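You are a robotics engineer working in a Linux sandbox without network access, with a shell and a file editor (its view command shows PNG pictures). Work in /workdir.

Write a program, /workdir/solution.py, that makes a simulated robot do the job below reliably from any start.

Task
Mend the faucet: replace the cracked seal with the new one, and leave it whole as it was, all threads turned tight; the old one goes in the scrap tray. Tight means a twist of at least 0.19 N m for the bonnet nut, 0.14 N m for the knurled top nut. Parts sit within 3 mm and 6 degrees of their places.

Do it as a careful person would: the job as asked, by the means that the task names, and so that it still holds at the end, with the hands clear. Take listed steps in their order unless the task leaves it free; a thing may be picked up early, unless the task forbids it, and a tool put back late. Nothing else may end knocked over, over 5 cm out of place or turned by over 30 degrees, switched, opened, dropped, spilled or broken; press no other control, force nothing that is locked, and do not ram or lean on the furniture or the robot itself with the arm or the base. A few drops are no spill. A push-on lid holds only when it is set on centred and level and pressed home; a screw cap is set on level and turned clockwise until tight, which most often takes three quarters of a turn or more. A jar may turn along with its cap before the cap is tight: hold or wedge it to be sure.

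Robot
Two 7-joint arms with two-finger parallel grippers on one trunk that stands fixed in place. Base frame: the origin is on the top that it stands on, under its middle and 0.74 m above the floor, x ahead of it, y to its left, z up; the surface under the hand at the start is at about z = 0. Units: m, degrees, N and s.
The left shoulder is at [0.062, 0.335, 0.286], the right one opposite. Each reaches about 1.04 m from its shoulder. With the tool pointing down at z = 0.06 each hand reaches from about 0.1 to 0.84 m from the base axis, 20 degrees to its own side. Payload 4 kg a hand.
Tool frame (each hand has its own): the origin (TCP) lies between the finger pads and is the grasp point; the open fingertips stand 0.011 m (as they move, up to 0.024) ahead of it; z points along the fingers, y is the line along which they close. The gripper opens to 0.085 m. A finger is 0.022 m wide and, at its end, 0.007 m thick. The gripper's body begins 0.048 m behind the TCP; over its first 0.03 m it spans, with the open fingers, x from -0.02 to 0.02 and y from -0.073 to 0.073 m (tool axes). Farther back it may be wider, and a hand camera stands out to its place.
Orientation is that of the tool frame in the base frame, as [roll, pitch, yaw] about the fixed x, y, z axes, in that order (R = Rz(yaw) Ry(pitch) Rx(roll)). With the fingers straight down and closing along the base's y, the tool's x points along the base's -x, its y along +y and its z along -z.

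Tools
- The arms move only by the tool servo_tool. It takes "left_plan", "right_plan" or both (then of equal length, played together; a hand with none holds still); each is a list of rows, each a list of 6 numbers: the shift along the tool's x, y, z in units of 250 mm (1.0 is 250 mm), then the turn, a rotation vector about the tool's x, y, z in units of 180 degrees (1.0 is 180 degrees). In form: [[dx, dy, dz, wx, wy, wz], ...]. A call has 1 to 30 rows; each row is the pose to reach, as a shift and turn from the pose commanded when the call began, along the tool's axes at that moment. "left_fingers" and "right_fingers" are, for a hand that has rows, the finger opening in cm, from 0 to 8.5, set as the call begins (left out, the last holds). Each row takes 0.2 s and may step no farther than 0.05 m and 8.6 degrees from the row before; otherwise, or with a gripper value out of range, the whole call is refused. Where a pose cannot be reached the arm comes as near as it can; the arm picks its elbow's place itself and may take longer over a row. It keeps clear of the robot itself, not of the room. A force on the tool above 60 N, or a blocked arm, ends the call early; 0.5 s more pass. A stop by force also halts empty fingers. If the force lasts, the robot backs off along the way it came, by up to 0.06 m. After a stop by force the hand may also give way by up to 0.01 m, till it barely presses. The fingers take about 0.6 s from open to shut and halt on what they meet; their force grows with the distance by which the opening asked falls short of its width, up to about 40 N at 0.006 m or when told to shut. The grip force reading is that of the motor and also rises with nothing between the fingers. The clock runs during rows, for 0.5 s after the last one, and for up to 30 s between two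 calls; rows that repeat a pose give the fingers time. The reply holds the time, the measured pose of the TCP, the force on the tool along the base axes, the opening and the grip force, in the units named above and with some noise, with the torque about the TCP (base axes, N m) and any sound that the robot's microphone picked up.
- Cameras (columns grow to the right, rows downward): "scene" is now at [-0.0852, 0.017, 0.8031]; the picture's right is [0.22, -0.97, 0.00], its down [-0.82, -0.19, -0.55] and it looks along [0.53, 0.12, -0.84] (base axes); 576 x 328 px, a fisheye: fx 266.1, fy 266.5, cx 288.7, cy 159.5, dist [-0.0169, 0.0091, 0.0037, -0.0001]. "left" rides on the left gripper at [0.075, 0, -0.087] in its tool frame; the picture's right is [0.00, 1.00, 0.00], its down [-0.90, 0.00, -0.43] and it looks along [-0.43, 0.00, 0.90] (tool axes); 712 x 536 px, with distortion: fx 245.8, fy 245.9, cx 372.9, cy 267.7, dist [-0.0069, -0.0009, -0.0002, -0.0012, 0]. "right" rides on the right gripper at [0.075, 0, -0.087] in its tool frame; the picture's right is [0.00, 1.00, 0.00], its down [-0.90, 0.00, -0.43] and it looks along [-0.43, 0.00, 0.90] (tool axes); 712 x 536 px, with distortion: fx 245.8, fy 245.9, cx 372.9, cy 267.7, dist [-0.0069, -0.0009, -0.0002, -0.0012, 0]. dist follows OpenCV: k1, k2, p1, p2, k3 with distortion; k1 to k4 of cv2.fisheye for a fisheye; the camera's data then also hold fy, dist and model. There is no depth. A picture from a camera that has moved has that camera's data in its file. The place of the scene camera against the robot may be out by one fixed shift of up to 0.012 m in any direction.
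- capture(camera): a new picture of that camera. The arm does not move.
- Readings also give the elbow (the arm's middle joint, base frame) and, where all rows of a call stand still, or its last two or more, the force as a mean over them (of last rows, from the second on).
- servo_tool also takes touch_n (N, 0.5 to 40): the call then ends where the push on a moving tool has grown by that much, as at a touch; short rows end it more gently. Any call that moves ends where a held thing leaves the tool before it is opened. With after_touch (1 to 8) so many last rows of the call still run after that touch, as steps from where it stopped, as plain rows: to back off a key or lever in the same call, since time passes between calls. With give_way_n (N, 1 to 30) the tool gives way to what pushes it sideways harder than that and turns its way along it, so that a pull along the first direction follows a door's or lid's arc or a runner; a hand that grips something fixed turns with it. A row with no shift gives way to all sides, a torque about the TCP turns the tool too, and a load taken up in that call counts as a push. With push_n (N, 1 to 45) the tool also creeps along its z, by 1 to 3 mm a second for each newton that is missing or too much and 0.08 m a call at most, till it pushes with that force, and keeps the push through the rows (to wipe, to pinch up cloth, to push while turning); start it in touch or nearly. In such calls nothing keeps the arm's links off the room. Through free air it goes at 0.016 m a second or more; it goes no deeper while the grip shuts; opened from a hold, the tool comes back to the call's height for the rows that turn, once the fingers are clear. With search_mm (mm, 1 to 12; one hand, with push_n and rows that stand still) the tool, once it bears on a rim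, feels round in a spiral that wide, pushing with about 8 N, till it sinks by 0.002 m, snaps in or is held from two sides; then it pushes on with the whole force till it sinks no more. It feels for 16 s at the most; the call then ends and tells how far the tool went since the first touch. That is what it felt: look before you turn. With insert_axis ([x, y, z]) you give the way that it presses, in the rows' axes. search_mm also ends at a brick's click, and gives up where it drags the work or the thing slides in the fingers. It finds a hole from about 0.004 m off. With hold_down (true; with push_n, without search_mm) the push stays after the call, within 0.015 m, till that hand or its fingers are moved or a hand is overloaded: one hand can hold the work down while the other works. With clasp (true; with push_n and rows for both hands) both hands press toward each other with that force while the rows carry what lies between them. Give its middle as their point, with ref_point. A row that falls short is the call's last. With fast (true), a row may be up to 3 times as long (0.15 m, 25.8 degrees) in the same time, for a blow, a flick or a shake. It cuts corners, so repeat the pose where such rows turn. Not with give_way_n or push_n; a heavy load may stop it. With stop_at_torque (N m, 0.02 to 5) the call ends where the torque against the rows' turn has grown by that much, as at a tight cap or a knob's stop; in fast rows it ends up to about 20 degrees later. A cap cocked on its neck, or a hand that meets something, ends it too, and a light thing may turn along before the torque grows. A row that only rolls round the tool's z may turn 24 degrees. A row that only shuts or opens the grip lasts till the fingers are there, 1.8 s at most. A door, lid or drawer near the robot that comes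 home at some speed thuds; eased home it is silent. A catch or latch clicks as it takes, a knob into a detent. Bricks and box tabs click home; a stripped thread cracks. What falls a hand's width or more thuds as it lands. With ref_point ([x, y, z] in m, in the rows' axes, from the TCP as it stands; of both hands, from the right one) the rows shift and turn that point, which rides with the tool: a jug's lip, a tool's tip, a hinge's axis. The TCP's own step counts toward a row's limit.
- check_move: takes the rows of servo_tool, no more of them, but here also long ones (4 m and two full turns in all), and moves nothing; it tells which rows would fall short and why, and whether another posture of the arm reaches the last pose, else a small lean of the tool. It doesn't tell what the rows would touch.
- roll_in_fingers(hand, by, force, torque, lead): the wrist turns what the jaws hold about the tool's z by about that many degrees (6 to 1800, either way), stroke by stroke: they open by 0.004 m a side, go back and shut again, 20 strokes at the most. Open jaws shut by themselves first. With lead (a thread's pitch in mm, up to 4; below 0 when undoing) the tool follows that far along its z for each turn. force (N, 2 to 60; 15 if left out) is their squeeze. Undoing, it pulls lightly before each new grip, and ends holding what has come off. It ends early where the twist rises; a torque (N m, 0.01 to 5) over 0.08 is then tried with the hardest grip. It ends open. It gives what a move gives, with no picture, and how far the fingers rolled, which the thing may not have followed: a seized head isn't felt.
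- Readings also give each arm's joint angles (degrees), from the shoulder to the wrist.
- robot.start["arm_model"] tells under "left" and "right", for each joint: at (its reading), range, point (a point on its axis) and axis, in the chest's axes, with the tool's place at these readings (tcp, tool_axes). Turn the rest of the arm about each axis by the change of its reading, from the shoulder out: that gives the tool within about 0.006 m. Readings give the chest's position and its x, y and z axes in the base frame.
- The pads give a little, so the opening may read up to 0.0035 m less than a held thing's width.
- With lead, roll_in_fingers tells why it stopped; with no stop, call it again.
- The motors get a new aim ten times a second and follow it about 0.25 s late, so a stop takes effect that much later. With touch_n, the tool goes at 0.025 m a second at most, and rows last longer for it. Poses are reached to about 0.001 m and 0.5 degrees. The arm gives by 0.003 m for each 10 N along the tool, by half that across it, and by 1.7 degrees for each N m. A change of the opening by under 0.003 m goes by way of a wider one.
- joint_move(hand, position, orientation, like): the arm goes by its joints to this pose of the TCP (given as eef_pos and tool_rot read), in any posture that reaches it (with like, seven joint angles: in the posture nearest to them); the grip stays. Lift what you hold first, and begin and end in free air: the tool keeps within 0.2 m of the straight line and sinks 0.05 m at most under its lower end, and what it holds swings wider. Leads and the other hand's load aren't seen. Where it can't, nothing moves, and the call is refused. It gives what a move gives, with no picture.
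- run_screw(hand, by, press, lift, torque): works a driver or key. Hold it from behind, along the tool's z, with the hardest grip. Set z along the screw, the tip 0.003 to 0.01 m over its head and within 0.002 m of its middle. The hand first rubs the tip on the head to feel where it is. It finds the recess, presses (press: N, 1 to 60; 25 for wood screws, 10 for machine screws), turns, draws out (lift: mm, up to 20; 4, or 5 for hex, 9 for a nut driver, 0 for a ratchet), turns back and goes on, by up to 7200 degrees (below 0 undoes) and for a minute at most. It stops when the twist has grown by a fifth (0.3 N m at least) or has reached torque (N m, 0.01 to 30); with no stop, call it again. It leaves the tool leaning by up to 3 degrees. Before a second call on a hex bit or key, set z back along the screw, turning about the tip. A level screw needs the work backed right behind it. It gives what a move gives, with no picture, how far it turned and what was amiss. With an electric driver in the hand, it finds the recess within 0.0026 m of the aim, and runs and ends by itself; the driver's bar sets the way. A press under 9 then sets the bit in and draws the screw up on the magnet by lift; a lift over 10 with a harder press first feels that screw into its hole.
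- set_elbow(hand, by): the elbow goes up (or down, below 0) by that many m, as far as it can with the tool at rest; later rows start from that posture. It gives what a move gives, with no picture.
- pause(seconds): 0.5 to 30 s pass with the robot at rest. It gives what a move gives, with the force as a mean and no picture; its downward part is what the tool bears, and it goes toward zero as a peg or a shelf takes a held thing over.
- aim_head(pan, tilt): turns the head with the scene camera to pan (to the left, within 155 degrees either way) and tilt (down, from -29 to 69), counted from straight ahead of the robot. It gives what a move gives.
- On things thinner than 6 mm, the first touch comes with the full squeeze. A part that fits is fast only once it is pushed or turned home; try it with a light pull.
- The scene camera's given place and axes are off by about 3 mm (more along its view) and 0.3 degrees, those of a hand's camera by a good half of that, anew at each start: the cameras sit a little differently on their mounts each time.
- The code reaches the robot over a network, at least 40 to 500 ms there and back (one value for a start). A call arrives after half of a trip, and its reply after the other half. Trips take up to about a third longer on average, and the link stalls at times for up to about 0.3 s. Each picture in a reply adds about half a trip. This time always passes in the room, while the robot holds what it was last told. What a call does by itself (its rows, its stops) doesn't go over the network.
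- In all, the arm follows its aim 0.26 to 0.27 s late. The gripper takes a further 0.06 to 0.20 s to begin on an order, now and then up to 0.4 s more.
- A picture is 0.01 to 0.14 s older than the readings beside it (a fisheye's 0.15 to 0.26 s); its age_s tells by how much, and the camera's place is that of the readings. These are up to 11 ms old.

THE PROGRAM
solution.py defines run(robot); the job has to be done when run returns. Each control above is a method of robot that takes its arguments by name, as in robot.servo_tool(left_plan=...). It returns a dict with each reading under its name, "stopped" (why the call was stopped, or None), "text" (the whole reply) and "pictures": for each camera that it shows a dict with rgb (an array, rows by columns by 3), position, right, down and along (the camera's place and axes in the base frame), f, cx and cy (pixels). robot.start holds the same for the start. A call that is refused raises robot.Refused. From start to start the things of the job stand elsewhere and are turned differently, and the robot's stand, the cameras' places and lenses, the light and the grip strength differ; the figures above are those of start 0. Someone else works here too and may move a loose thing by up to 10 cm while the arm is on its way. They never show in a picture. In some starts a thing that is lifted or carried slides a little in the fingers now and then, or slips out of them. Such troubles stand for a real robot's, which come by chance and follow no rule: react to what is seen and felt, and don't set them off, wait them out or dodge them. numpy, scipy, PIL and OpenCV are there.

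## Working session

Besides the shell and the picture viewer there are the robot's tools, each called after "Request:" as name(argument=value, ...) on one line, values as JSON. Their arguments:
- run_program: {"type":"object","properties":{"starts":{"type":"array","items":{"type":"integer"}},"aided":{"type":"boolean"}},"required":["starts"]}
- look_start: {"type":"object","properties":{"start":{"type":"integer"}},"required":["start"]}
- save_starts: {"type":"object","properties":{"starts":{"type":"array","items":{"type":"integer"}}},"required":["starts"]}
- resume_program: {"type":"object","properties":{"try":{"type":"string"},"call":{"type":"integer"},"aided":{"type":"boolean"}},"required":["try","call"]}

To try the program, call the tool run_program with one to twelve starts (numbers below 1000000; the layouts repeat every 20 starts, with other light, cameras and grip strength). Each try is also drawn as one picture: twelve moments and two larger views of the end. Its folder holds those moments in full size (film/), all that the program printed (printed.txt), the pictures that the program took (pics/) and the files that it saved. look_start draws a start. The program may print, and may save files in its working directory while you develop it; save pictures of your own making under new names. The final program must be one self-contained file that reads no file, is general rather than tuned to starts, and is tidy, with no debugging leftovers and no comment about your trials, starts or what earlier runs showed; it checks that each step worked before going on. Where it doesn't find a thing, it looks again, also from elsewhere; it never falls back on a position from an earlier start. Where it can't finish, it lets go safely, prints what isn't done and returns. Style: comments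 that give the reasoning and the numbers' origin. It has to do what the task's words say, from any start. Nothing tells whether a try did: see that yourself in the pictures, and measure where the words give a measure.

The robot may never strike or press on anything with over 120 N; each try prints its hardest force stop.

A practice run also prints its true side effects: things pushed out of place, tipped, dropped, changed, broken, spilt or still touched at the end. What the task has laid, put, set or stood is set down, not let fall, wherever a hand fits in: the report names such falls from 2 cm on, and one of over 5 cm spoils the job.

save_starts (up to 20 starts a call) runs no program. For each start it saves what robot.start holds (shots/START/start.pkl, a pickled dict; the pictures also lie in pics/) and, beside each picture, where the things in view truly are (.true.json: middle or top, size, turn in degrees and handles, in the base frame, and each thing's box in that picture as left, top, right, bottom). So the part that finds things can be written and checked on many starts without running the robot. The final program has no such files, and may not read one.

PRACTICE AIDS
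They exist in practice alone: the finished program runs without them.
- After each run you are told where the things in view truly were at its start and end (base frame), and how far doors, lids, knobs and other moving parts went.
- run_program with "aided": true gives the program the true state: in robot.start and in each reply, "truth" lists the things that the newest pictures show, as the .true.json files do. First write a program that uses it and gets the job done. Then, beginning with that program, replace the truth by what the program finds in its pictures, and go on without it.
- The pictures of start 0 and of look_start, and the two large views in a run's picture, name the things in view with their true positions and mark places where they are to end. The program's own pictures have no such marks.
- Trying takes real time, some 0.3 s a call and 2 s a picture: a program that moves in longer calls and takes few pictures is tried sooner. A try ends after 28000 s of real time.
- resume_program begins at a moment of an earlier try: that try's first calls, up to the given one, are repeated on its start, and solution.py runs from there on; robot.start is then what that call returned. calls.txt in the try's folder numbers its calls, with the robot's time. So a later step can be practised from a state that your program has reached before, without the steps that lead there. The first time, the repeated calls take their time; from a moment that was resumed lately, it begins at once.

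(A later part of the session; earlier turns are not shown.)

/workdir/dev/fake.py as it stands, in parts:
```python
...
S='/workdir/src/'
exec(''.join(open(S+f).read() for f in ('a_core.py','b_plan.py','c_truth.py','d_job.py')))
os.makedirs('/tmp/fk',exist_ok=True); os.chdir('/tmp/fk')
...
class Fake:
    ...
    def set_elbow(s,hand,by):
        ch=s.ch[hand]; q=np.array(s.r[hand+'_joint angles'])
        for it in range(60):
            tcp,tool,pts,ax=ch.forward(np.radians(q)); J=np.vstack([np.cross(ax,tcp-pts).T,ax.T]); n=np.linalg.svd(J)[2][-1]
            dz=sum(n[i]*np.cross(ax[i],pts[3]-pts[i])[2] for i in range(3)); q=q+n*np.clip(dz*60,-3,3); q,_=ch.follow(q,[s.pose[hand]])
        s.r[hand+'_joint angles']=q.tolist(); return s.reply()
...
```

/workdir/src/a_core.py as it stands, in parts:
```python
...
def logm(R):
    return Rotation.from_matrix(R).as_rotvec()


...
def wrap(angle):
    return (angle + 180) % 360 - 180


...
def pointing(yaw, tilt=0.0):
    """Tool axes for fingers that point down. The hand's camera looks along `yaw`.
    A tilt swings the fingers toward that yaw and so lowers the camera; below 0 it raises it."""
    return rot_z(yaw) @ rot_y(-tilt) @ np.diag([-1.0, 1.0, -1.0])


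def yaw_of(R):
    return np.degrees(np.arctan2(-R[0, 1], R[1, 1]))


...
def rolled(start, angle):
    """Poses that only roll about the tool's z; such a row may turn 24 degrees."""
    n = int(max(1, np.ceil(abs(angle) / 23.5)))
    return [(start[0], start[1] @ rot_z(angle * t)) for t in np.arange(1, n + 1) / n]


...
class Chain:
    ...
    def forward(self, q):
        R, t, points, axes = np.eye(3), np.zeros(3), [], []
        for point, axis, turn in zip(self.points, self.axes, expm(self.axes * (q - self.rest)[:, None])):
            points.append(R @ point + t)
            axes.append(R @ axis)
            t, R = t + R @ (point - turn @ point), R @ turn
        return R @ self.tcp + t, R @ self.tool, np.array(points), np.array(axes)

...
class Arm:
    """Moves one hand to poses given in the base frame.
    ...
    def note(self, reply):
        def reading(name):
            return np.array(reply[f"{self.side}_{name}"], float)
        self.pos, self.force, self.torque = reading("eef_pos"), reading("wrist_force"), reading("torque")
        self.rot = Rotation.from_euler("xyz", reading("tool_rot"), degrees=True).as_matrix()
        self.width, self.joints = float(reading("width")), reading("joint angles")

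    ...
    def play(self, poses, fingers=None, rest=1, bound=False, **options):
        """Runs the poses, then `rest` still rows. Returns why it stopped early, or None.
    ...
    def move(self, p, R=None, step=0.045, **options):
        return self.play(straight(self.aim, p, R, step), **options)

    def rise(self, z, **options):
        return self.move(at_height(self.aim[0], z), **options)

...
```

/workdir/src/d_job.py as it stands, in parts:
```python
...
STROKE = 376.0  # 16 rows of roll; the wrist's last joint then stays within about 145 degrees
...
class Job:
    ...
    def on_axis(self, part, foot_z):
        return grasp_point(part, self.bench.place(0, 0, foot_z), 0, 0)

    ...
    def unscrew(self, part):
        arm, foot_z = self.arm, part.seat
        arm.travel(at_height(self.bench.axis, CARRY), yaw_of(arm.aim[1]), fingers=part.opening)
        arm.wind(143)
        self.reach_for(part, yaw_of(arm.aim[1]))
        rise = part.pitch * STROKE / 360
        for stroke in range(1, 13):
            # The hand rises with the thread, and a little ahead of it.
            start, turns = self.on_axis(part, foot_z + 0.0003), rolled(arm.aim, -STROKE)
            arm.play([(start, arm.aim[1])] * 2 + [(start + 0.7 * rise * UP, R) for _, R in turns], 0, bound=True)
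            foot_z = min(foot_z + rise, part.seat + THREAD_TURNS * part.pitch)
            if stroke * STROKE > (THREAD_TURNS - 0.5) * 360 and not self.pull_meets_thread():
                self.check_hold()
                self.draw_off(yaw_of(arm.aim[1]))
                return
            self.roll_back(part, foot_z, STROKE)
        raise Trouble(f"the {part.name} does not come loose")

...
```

```bash
cd /workdir/src; python3 - <<'E'
s=open('d_job.py').read()
a=s.index("            # The hand rises with the thread, and a little ahead"); b=s.index("            foot_z = min(foot_z + rise")
s=s[:a]+'''            # The hand pulls a little, by what the nut will rise in this stroke.
            pulled = self.on_axis(part, foot_z + rise)
            arm.play([arm.aim] + [(pulled, R) for _, R in [arm.aim] + rolled(arm.aim, -STROKE)], 0, bound=True)
'''+s[b:]
open('d_job.py','w').write(s)
E
cd /workdir/dev; (python3 fake.py 0 1 2 3 4 5 6 7 8 9 > /tmp/f1.txt 2>&1 & python3 fake.py 10 11 12 13 14 15 16 17 18 19 > /tmp/f2.txt 2>&1; wait); cat /tmp/f1.txt /tmp/f2.txt | sed 's/   set //g; s/ tilt 0.0//g; s/  */ /g' | cut -c1-600
```

```text
0 top nut [0.06 0.105] yaw 26 tilt 0;lever [-0.075 0.09 ] yaw 135;dome [-0.015 0.12 ] yaw -135;bonnet nut [ 0.105 -0.105] yaw -10 tilt 0;glide ring [-0.105 -0.135] yaw -90 tilt 38.0;cracked seal [-0.27 0. ] yaw -90 tilt 38.0;
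 -> ok sim 607 cpu 7 elbow 0.32 [('left', ['unscrew', 'mend', '<module>'], 7, -2, np.True_), ('left', ['roll_back', 'unscrew', 'mend', '<module>'], 7, -2, np.True_), ('left', ['move', 'pull_meets_thread', 'unscrew', 'mend'], 7, -6, np.True_), ('left', ['move', 'lower', 'draw_off', 'unscrew'], 7, -6, np.True_), ('left', ['move', 'rise', 'draw_off', 'unscrew'], 7, -7, np.True_), ('left', ['travel', 'carry', 'set_down', 'park'], 7, -7, np.True_)]
1 top nut [0.06 0.105] yaw 25 tilt 0;lever [-0.075 0.09 ] yaw 135;dome [-0.015 0.12 ] yaw -135;bonnet nut [ 0.105 -0.105] yaw 18 tilt 0;glide ring [-0.105 -0.12 ] yaw -75 tilt 38.0;cracked seal [0.21 0.03] yaw -90 tilt 38.0;
 -> Trouble('the tray is out of reach') sim 311 cpu 8 elbow 0.32 [('left', ['travel', 'survey', 'survey', 'mend'], 3, 2, np.True_), ('left', ['wind', 'unscrew', 'mend', '<module>'], 3, -1, np.True_), ('left', ['travel', 'reach_for', 'unscrew', 'mend'], 3, -6, np.True_), ('left', ['move', 'reach_for', 'unscrew', 'mend'], 3, -6, np.True_), ('left', ['grip', 'shut_on', 'reach_for', 'unscrew'], 3, -6, np.True_), ('left', ['unscrew', 'mend', '<module>'], 3, -6, np.True_)]
2 top nut [-0.09 -0.09] yaw 10 tilt 0;
 -> Trouble('no free spot for the lever') sim 122 cpu 3 elbow 0.37 [('left', ['travel', 'survey', 'mend', '<module>'], 7, -3, np.True_), ('left', ['travel', 'carry', 'set_down', 'park'], 7, -1, np.True_)]
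3 top nut [ 0.105 -0.105] yaw 27 tilt 0;lever [0.12 0.075] yaw 90;dome [ 0.165 -0.075] yaw -90;bonnet nut [0.195 0.045] yaw 40 tilt 0;glide ring [ 0.135 -0.165] yaw -90 tilt 38.0;cracked seal [-0.105 -0.135] yaw -75 tilt 38.0;
 -> Trouble('the tray is out of reach') sim 322 cpu 10 elbow 0.13 [('left', ['unscrew', 'mend', '<module>'], 7, -14, np.True_), ('left', ['roll_back', 'unscrew', 'mend', '<module>'], 7, -36, np.True_), ('left', ['move', 'pull_meets_thread', 'unscrew', 'mend'], 7, -40, np.True_), ('left', ['move', 'lower', 'draw_off', 'unscrew'], 7, -40, np.True_), ('left', ['move', 'rise', 'draw_off', 'unscrew'], 7, -40, np.True_), ('left', ['travel', 'carry', 'set_down', 'park'], 7, -40, np.True_)]
4 top nut [-0.105 -0.105] yaw 14 tilt 0;lever [ 0.09 -0.135] yaw 90;dome [ 0.165 -0.105] yaw -90;bonnet nut [0.195 0.09 ] yaw 0 tilt 0;glide ring [ 0.255 -0.03 ] yaw -105 tilt 38.0;cracked seal [-0.135 -0.18 ] yaw -90 tilt 38.0;
 -> Trouble('the tray is out of reach') sim 322 cpu 12 elbow 0.26 [('left', ['unscrew', 'mend', '<module>'], 7, -3, np.True_), ('left', ['roll_back', 'unscrew', 'mend', '<module>'], 7, -24, np.True_), ('left', ['move', 'pull_meets_thread', 'unscrew', 'mend'], 7, -32, np.True_), ('left', ['move', 'lower', 'draw_off', 'unscrew'], 7, -32, np.True_), ('left', ['move', 'rise', 'draw_off', 'unscrew'], 7, -32, np.True_), ('left', ['travel', 'carry', 'set_down', 'park'], 7, -32, np.True_)]
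5 top nut [0.06 0.105] yaw 17 tilt 0;lever [-0.075 0.09 ] yaw 135;dome [ 0.105 -0.105] yaw -90;bonnet nut [-0.105 -0.135] yaw -53 tilt 0;glide ring [0.15 0.165] yaw -60 tilt 38.0;cracked seal [0.15 0.075] yaw -105 tilt 38.0;cracked seal [-0.27 0. ] yaw 118 tilt -38.0;
 -> ok sim 638 cpu 12 elbow 0.21 [('left', ['travel', 'survey', 'mend', '<module>'], 7, -8, np.True_), ('left', ['travel', 'survey', 'mend', '<module>'], 6, -2, np.True_), ('left', ['wind', 'survey', 'mend', '<module>'], 6, -23, np.True_), ('left', ['travel', 'survey', 'survey', 'mend'], 1, 1, np.True_), ('left', ['travel', 'feel_axis', 'survey', 'mend'], 1, -6, np.True_), ('left', ['move', 'feel_axis', 'survey', 'mend'], 1, -2, np.True_)]
6 Traceback (most recent call last):
 File "/workdir/dev/fake.py", line 55, in <module>
 try: job.mend(); res='ok'
 ~~~~~~~~^^
 File "<string>", line 900, in mend
 File "<string>", line 753, in unscrew
 File "<string>", line 668, in reach_for
 File "<string>", line 416, in note
KeyError: 'tilt'
10 top nut [-0.09 -0.09] yaw -33 tilt 0;lever [-0.075 0.09 ] yaw 135;dome [0.15 0.105] yaw -45;bonnet nut [-0.09 -0.165] yaw -29 tilt 0;glide ring [ 0.09 -0.165] yaw -90 tilt 38.0;cracked seal [-0.27 0. ] yaw -90 tilt 38.0;
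 -> ok sim 604 cpu 9 elbow 0.31 [('left', ['unscrew', 'mend', '<module>'], 7, -2, np.True_), ('left', ['roll_back', 'unscrew', 'mend', '<module>'], 7, -2, np.True_), ('left', ['move', 'pull_meets_thread', 'unscrew', 'mend'], 7, -6, np.True_), ('left', ['move', 'lower', 'draw_off', 'unscrew'], 7, -6, np.True_), ('left', ['move', 'rise', 'draw_off', 'unscrew'], 7, -7, np.True_), ('left', ['travel', 'carry', 'set_down', 'park'], 7, -7, np.True_)]
11 top nut [ 0.09 -0.09] yaw -84 tilt 0;lever [-0.075 0.09 ] yaw 135;dome [0. 0.12] yaw -135;bonnet nut [-0.12 -0.15] yaw -82 tilt 0;glide ring [ 0.15 -0.12] yaw -120 tilt 38.0;cracked seal [-0.27 -0. ] yaw -90 tilt 38.0;
 -> Trouble('the hand has no room at the new seal') sim 305 cpu 8 elbow 0.01 [('left', ['unscrew', 'mend', '<module>'], 7, -5, np.True_), ('left', ['roll_back', 'unscrew', 'mend', '<module>'], 7, -5, np.True_), ('left', ['move', 'pull_meets_thread', 'unscrew', 'mend'], 7, -16, np.True_), ('left', ['move', 'lower', 'draw_off', 'unscrew'], 7, -16, np.True_), ('left', ['move', 'rise', 'draw_off', 'unscrew'], 7, -14, np.True_), ('left', ['travel', 'carry', 'set_down', 'park'], 7, -14, np.True_)]
12 top nut [-0.09 0.09] yaw 30 tilt 0;lever [0.09 0.09] yaw 75;dome [ 0.105 -0.09 ] yaw -105;
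 -> Trouble('no free spot for the bonnet nut') sim 221 cpu 10 elbow 0.32 [('left', ['wind', 'survey', 'mend', '<module>'], 6, -2, np.True_), ('left', ['unscrew', 'mend', '<module>'], 7, -1, np.True_), ('left', ['roll_back', 'unscrew', 'mend', '<module>'], 7, -43, np.True_), ('left', ['move', 'pull_meets_thread', 'unscrew', 'mend'], 7, -56, np.True_), ('left', ['move', 'lower', 'draw_off', 'unscrew'], 7, -56, np.True_), ('left', ['move', 'rise', 'draw_off', 'unscrew'], 7, -54, np.True_)]
13 top nut [-0.09 -0.12] yaw 23 tilt 0;lever [ 0.09 -0.135] yaw 90;dome [ 0.18 -0.105] yaw -105;
 -> Trouble('no free spot for the bonnet nut') sim 223 cpu 12 elbow 0.33 [('left', ['travel', 'survey', 'mend', '<module>'], 7, 0, np.True_), ('left', ['wind', 'survey', 'mend', '<module>'], 6, 0, np.True_), ('left', ['travel', 'survey', 'survey', 'mend'], 7, 2, np.True_), ('left', ['unscrew', 'mend', '<module>'], 7, -6, np.True_), ('left', ['roll_back', 'unscrew', 'mend', '<module>'], 7, -50, np.True_), ('left', ['move', 'pull_meets_thread', 'unscrew', 'mend'], 7, -57, np.True_)]
14 top nut [0.06 0.105] yaw 16 tilt 0;lever [-0.075 0.09 ] yaw 135;dome [-0.015 0.12 ] yaw -135;bonnet nut [ 0.105 -0.105] yaw 24 tilt 0;glide ring [-0.105 -0.135] yaw -90 tilt 38.0;cracked seal [0.15 0.09] yaw -90 tilt 38.0;cracked seal [-0.27 -0. ] yaw 119 tilt -38.0;
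 -> Trouble('the hand has no room at the dome') sim 497 cpu 10 elbow 0.32 [('left', ['unscrew', 'mend', '<module>'], 7, -5, np.True_), ('left', ['roll_back', 'unscrew', 'mend', '<module>'], 7, -5, np.True_), ('left', ['move', 'pull_meets_thread', 'unscrew', 'mend'], 7, -3, np.True_), ('left', ['move', 'lower', 'draw_off', 'unscrew'], 7, -3, np.True_), ('left', ['move', 'rise', 'draw_off', 'unscrew'], 7, -4, np.True_), ('left', ['travel', 'carry', 'set_down', 'park'], 7, -4, np.True_)]
15 top nut [0.06 0.105] yaw 13 tilt 0;lever [0.12 0.06] yaw 75;dome [0.09 0.165] yaw -90;
 -> Trouble('no free spot for the bonnet nut') sim 221 cpu 20 elbow 0.42 [('left', ['unscrew', 'mend', '<module>'], 7, -14, np.True_), ('left', ['roll_back', 'unscrew', 'mend', '<module>'], 7, -35, np.True_), ('left', ['move', 'pull_meets_thread', 'unscrew', 'mend'], 7, -39, np.True_), ('left', ['move', 'lower', 'draw_off', 'unscrew'], 7, -39, np.True_), ('left', ['move', 'rise', 'draw_off', 'unscrew'], 7, -39, np.True_), ('left', ['travel', 'carry', 'set_down', 'park'], 7, -39, np.True_)]
16 top nut [0.09 0.09] yaw 56 tilt 0;lever [-0.09 -0.135] yaw 90;dome [ 0.105 -0.09 ] yaw -90;bonnet nut [0.18 0.06] yaw 30 tilt 0;glide ring [ 0.09 -0.18] yaw -90 tilt 38.0;cracked seal [ 0.255 -0.03 ] yaw -90 tilt 38.0;
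 -> Trouble('the tray is out of reach') sim 319 cpu 10 elbow 0.34 [('left', ['unscrew', 'mend', '<module>'], 7, -4, np.True_), ('left', ['roll_back', 'unscrew', 'mend', '<module>'], 7, -26, np.True_), ('left', ['move', 'pull_meets_thread', 'unscrew', 'mend'], 7, -25, np.True_), ('left', ['move', 'lower', 'draw_off', 'unscrew'], 7, -25, np.True_), ('left', ['move', 'rise', 'draw_off', 'unscrew'], 7, -27, np.True_), ('left', ['travel', 'carry', 'set_down', 'park'], 7, -27, np.True_)]
17 top nut [-0.09 -0.105] yaw 0 tilt 0;lever [0.12 0.06] yaw 75;dome [ 0.09 -0.165] yaw -90;bonnet nut [0.195 0.045] yaw 5 tilt 0;glide ring [-0.12 -0.165] yaw -90 tilt 38.0;cracked seal [-0.27 -0. ] yaw -90 tilt 38.0;
 -> ok sim 619 cpu 7 elbow 0.32 [('left', ['move', 'rise', 'draw_off', 'unscrew'], 7, 2, np.True_), ('left', ['travel', 'carry', 'set_down', 'park'], 7, 2, np.True_), ('left', ['travel', 'carry', 'spout_to_peg', 'mend'], 7, -2, np.True_), ('left', ['screw_on', 'mend', '<module>'], 7, -18, np.True_), ('left', ['roll_back', 'screw_on', 'mend', '<module>'], 7, -38, np.True_), ('left', ['roll_back', 'screw_on', 'mend', '<module>'], 6, 2, np.True_)]
18 top nut [0.06 0.105] yaw 14 tilt 0;lever [-0.075 0.09 ] yaw 135;dome [-0.015 0.12 ] yaw -135;bonnet nut [ 0.105 -0.105] yaw 20 tilt 0;glide ring [-0.105 -0.135] yaw -90 tilt 38.0;cracked seal [0.15 0.09] yaw -90 tilt 38.0;cracked seal [-0.27 -0. ] yaw 120 tilt -38.0;
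 -> Trouble('the hand has no room at the glide ring') sim 389 cpu 9 elbow 0.12 [('left', ['unscrew', 'mend', '<module>'], 7, -9, np.True_), ('left', ['roll_back', 'unscrew', 'mend', '<module>'], 7, -9, np.True_), ('left', ['move', 'pull_meets_thread', 'unscrew', 'mend'], 7, -7, np.True_), ('left', ['move', 'lower', 'draw_off', 'unscrew'], 7, -7, np.True_), ('left', ['move', 'rise', 'draw_off', 'unscrew'], 7, -8, np.True_), ('left', ['travel', 'carry', 'set_down', 'park'], 7, -8, np.True_)]
19 top nut [-0.09 -0.09] yaw -11 tilt 0;lever [-0.075 0.09 ] yaw 135;dome [ 0.105 -0.105] yaw -90;bonnet nut [-0.09 -0.165] yaw 8 tilt 0;glide ring [ 0.21 -0.075] yaw -105 tilt 38.0;cracked seal [ 0.21 -0.165] yaw -135 tilt 38.0;cracked seal [-0.27 0. ] yaw 115 tilt -38.0;
 -> ok sim 633 cpu 14 elbow 0.15 [('left', ['wind', 'unscrew', 'mend', '<module>'], 3, -1, np.True_), ('left', ['travel', 'reach_for', 'unscrew', 'mend'], 3, -7, np.True_), ('left', ['move', 'reach_for', 'unscrew', 'mend'], 3, -7, np.True_), ('left', ['grip', 'shut_on', 'reach_for', 'unscrew'], 3, -6, np.True_), ('left', ['unscrew', 'mend', '<module>'], 3, -6, np.True_), ('left', ['unscrew', 'mend', '<module>'], 7, -12, np.True_)]
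```

```bash
cd /workdir/src; cat > /workdir/dev/s3.py <<'E'
import pickle
def run(robot):
    L,R=Arm(robot,'left'),Arm(robot,'right'); out=[]
    f=open('log.txt','w')
    def rec(tag):
        el=L.chain.forward(np.radians(L.joints))[2][3]
        out.append((tag,L.aim,L.joints.copy())); print(tag,L.joints.round().astype(int).tolist(),el.round(2),file=f,flush=True)
    R.rise(0.42); R.move(np.array([0.3,-0.33,0.42]))
    P=np.array([0.55,0.08,0.19]); rec('start')
    L.move(P); rec('there')
    L.play([L.aim]*10); rec('still')
    for k in range(4): L.play(rolled(L.aim,-47)); rec('roll-')
    L.play([L.aim]*10); rec('still')
    r=robot.set_elbow(hand='left',by=0.3); L.note(r); rec('elbow'); print(r['text'][:300],r['time_s'],file=f)
    for k in range(4): L.play(rolled(L.aim,-47)); rec('roll-')
    for k in range(3):
        L.play(rolled(L.aim,376)); rec('stroke+')
        L.play(rolled(L.aim,-376)); rec('stroke-')
    L.play(rolled(L.aim,188)); rec('mid')
    y=yaw_of(L.aim[1])
    for p in ([0.35,0.25,0.19],[0.35,0.25,0.06],[0.35,0.25,0.19],[0.35,-0.05,0.19],[0.7,0.25,0.19],P):
        L.move(np.array(p)); rec('move')
    L.play(rolled(L.aim,wrap(y+90))); rec('yaw-90')
    L.move(P,pointing(-90,38)); rec('tilt')
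    L.move(P+[0,0.15,-0.14]); rec('low'); L.move(P+[-0.2,0.1,-0.14]); rec('low near'); L.move(P+[-0.2,0.1,0]); rec('up near'); L.move(P); rec('back')
    r=robot.set_elbow(hand='left',by=0.3); L.note(r); rec('elbow'); print(r['time_s'],file=f)
    L.move(P,pointing(-90,0)); rec('untilt')
    r=robot.set_elbow(hand='left',by=0.3); L.note(r); rec('elbow'); print(r['time_s'],file=f)
    p0,R0=L.aim
    rows=[[*map(float,R0.T@(np.array(p)-p0)/0.25),*map(float,logm(R0.T@Q)/np.pi)] for p,Q in (([0.7,0.06,0.19],pointing(-90)),([0.92,0.06,0.19],pointing(-90)),([0.92,0.06,0.04],pointing(-60,38)))]
    r=robot.check_move(left_plan=rows); print({k:v for k,v in r.items()},file=f)
    rows=[[0,0,0,0,0,0.5]]
    r=robot.check_move(left_plan=rows); print({k:v for k,v in r.items()},file=f)
    pickle.dump(out,open('ik.pkl','wb'))
E
cat a_core.py ../dev/s3.py > ../solution.py
```

```text
(no output)
```

Request:
run_program(starts=[0], aided=true)

```text
start 0: the program ran to its end; ended at 103 s after 38 calls; force stops 0; side effects: none; picture: runs/014_start0/film.png
truly, at the start (base frame, m): new seal middle [0.381, 0.265, 0.005], turned 137.0 degrees; swivel spout middle [0.431, 0.06, 0.055], turned -180.0 degrees; glide ring middle [0.499, 0.06, 0.059], turned -180.0 degrees; dome trim middle [0.5, 0.06, 0.094], turned -180.0 degrees; faucet lever middle [0.5, 0.03, 0.111], turned -180.0 degrees; bonnet nut middle [0.5, 0.06, 0.079], turned -180.0 degrees; knurled top nut middle [0.5, 0.06, 0.129], turned -180.0 degrees; cracked seal middle [0.5, 0.06, 0.014], turned -180.0 degrees; scrap tray top [0.77, 0.06, 0.004], turned -180.0 degrees; faucet leaflet middle [0.591, -0.294, 0.133], turned -161.0 degrees
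truly, at the end (base frame, m): new seal middle [0.381, 0.265, 0.005], turned 137.0 degrees; swivel spout middle [0.431, 0.06, 0.055], turned -180.0 degrees; glide ring middle [0.499, 0.06, 0.059], turned -180.0 degrees; dome trim middle [0.5, 0.06, 0.094], turned -180.0 degrees; faucet lever middle [0.5, 0.03, 0.111], turned -180.0 degrees; bonnet nut middle [0.5, 0.06, 0.079], turned -180.0 degrees; knurled top nut middle [0.5, 0.06, 0.129], turned -180.0 degrees; cracked seal middle [0.5, 0.06, 0.014], turned -180.0 degrees; scrap tray top [0.77, 0.06, 0.004], turned -180.0 degrees; scrap tray middle [0.77, 0.06, 0.013], turned -180.0 degrees; faucet leaflet middle [0.591, -0.294, 0.133], turned -161.0 degrees
```

```bash
cd /workdir/runs; cat $(ls -d * | tail -1)/log.txt | cut -c1-900
```

```text
start [23, 1, -7, 92, 0, 87, 150] [0.07 0.33 0.71]
there [24, 38, -5, 74, 3, 68, 151] [0.3  0.23 0.62]
still [24, 38, -5, 74, 3, 68, 151] [0.3  0.23 0.62]
roll- [43, 40, 31, 75, -21, 71, 121] [0.26 0.15 0.61]
roll- [58, 50, 66, 76, -45, 81, 91] [0.24 0.06 0.55]
roll- [61, 55, 76, 76, -53, 87, 49] [0.24 0.03 0.52]
roll- [62, 60, 85, 76, -60, 93, 6] [0.24 0.01 0.49]
still [62, 60, 85, 76, -60, 93, 6] [0.24 0.01 0.49]
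elbow [38, 38, 20, 75, -13, 69, -25] [0.27 0.17 0.61]
time_s: 21.2
left_eef_pos: [0.5499, 0.0807, 0.1899]
left_tool_rot: [180.0, -0.1, 8.0]
left_wrist_force: [0.7, 0.5, 0.6]
left_torque: [0.0, 0.03, -0.02]
left_width: 0.0852
left_grasp_force: 0.0
left_joint angles: [37.6, 38.4, 19.7, 74.9, -12.9, 68.8, -25.2]
left_elbow: [0.2734, 0.1724, 0.6159]
left h 21.2
roll- [54, 46, 54, 76, -37, 76, -55] [0.24 0.09 0.58]
roll- [62, 58, 80, 76, -56, 90, -91] [0.24 0.02 0.51]
roll- [62, 62, 89, 76, -63, 96, -134] [0.25 0.   0.47]
roll- [59, 79, 116, 76, -85, 118, -175] [ 0.29 -0.02  0.36]
stroke+ [-3, 56, -70, 73, 52, 84, 119] [0.4  0.36 0.53]
stroke- [59, 79, 116, 76, -85, 117, -175] [ 0.29 -0.02  0.36]
stroke+ [-3, 56, -70, 72, 52, 84, 118] [0.4  0.36 0.53]
stroke- [59, 79, 116, 76, -85, 117, -175] [ 0.28 -0.02  0.36]
stroke+ [-3, 56, -70, 73, 51, 84, 118] [0.4  0.36 0.53]
stroke- [59, 79, 116, 76, -85, 118, -176] [ 0.29 -0.02  0.36]
mid [22, 38, -9, 74, 6, 68, -39] [0.3  0.24 0.62]
move [7, 8, -9, 122, 2, 50, -25] [0.12 0.33 0.7 ]
move [11, 26, -6, 132, 7, 21, -30] [0.24 0.3  0.66]
move [7, 8, -9, 122, 2, 50, -25] [0.12 0.33 0.7 ]
move [43, 30, -15, 90, 8, 61, -68] [0.22 0.19 0.65]
move [3, 53, -11, 45, 8, 82, -19] [0.39 0.32 0.54]
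move [20, 39, -13, 74, 8, 68, -41] [0.31 0.25 0.62]
yaw-90 [54, 46, 55, 75, -38, 77, -90] [0.25 0.08 0.57]
tilt [30, 40, 38, 93, -66, 74, -57] [0.3  0.2  0.61]
low [11, 55, 36, 97, -70, 75, -29] [0.4  0.27 0.52]
low near [17, 44, 35, 137, -81, 62, -1] [0.35 0.25 0.58]
up near [27, 18, 44, 130, -56, 65, -35] [0.19 0.27 0.68]
back [29, 40, 37, 93, -65, 73, -57] [0.3  0.2  0.61]
elbow [19, 36, 19, 92, -57, 65, -62] [0.3  0.25 0.62]
99.1
untilt [46, 41, 35, 75, -23, 71, -100] [0.26 0.14 0.6 ]
elbow [31, 38, 7, 74, -4, 68, -114] [0.28 0.2  0.62]
102.8
{'stopped': None, 'text': 'left hand would fall short: row 2, 3 (row 2: joint 4 at its end (1 is at the shoulder); short by 0.209 m and 0.0 degrees; no clear posture reaches the last pose from here; it does with the tool turned by [12.0, -20.0, 18.0] degrees about the base axes)', 'left hand would fall short': 'row 2, 3 (row 2: joint 4 at its end (1 is at the shoulder); short by 0.209 m and 0.0 degrees; no clear posture reaches the last pose from here; it does with the tool turned by [12.0, -20.0, 18.0] degrees about the base axes)', 'truth': [{'name': 'new seal', 'centre': [0.381, 0.265, 0.005], 'size': [0.048, 0.048, 0.01], 'yaw': 137.0, 'tilt': 0, 'foot_top_z': [0.0, 0.01]}, {'name': 'swivel spout', 'centre': [0.431, 0.06, 0.055], 'size': [0.185, 0.049, 0.073], 'yaw': -180.0, 'tilt': 1, 'foot_top_z': [0.017, 0.092]}, {'name': 'glide ring', 'centre': [0.499, 0.06, 0.059], 'size': [0.04
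{'stopped': None, 'text': 'every row is in reach', 'every row is in reach': '', 'truth': [{'name': 'new seal', 'centre': [0.381, 0.265, 0.005], 'size': [0.048, 0.048, 0.01], 'yaw': 137.0, 'tilt': 0, 'foot_top_z': [0.0, 0.01]}, {'name': 'swivel spout', 'centre': [0.431, 0.06, 0.055], 'size': [0.185, 0.049, 0.073], 'yaw': -180.0, 'tilt': 1, 'foot_top_z': [0.017, 0.092]}, {'name': 'glide ring', 'centre': [0.499, 0.06, 0.059], 'size': [0.047, 0.047, 0.011], 'yaw': -180.0, 'tilt': 1, 'foot_top_z': [0.053, 0.065]}, {'name': 'dome trim', 'centre': [0.5, 0.06, 0.094], 'size': [0.048, 0.048, 0.017], 'yaw': -180.0, 'tilt': 0, 'foot_top_z': [0.086, 0.103]}, {'name': 'faucet lever', 'centre': [0.5, 0.03, 0.111], 'size': [0.023, 0.084, 0.017], 'yaw': -180.0, 'tilt': 1, 'foot_top_z': [0.102, 0.12]}, {'name': 'bonnet nut', 'centre': [0.5, 0.06, 0.079], 'size': [0.05, 0.05, 0.028], 'yaw': -180.0, 'tilt'
```

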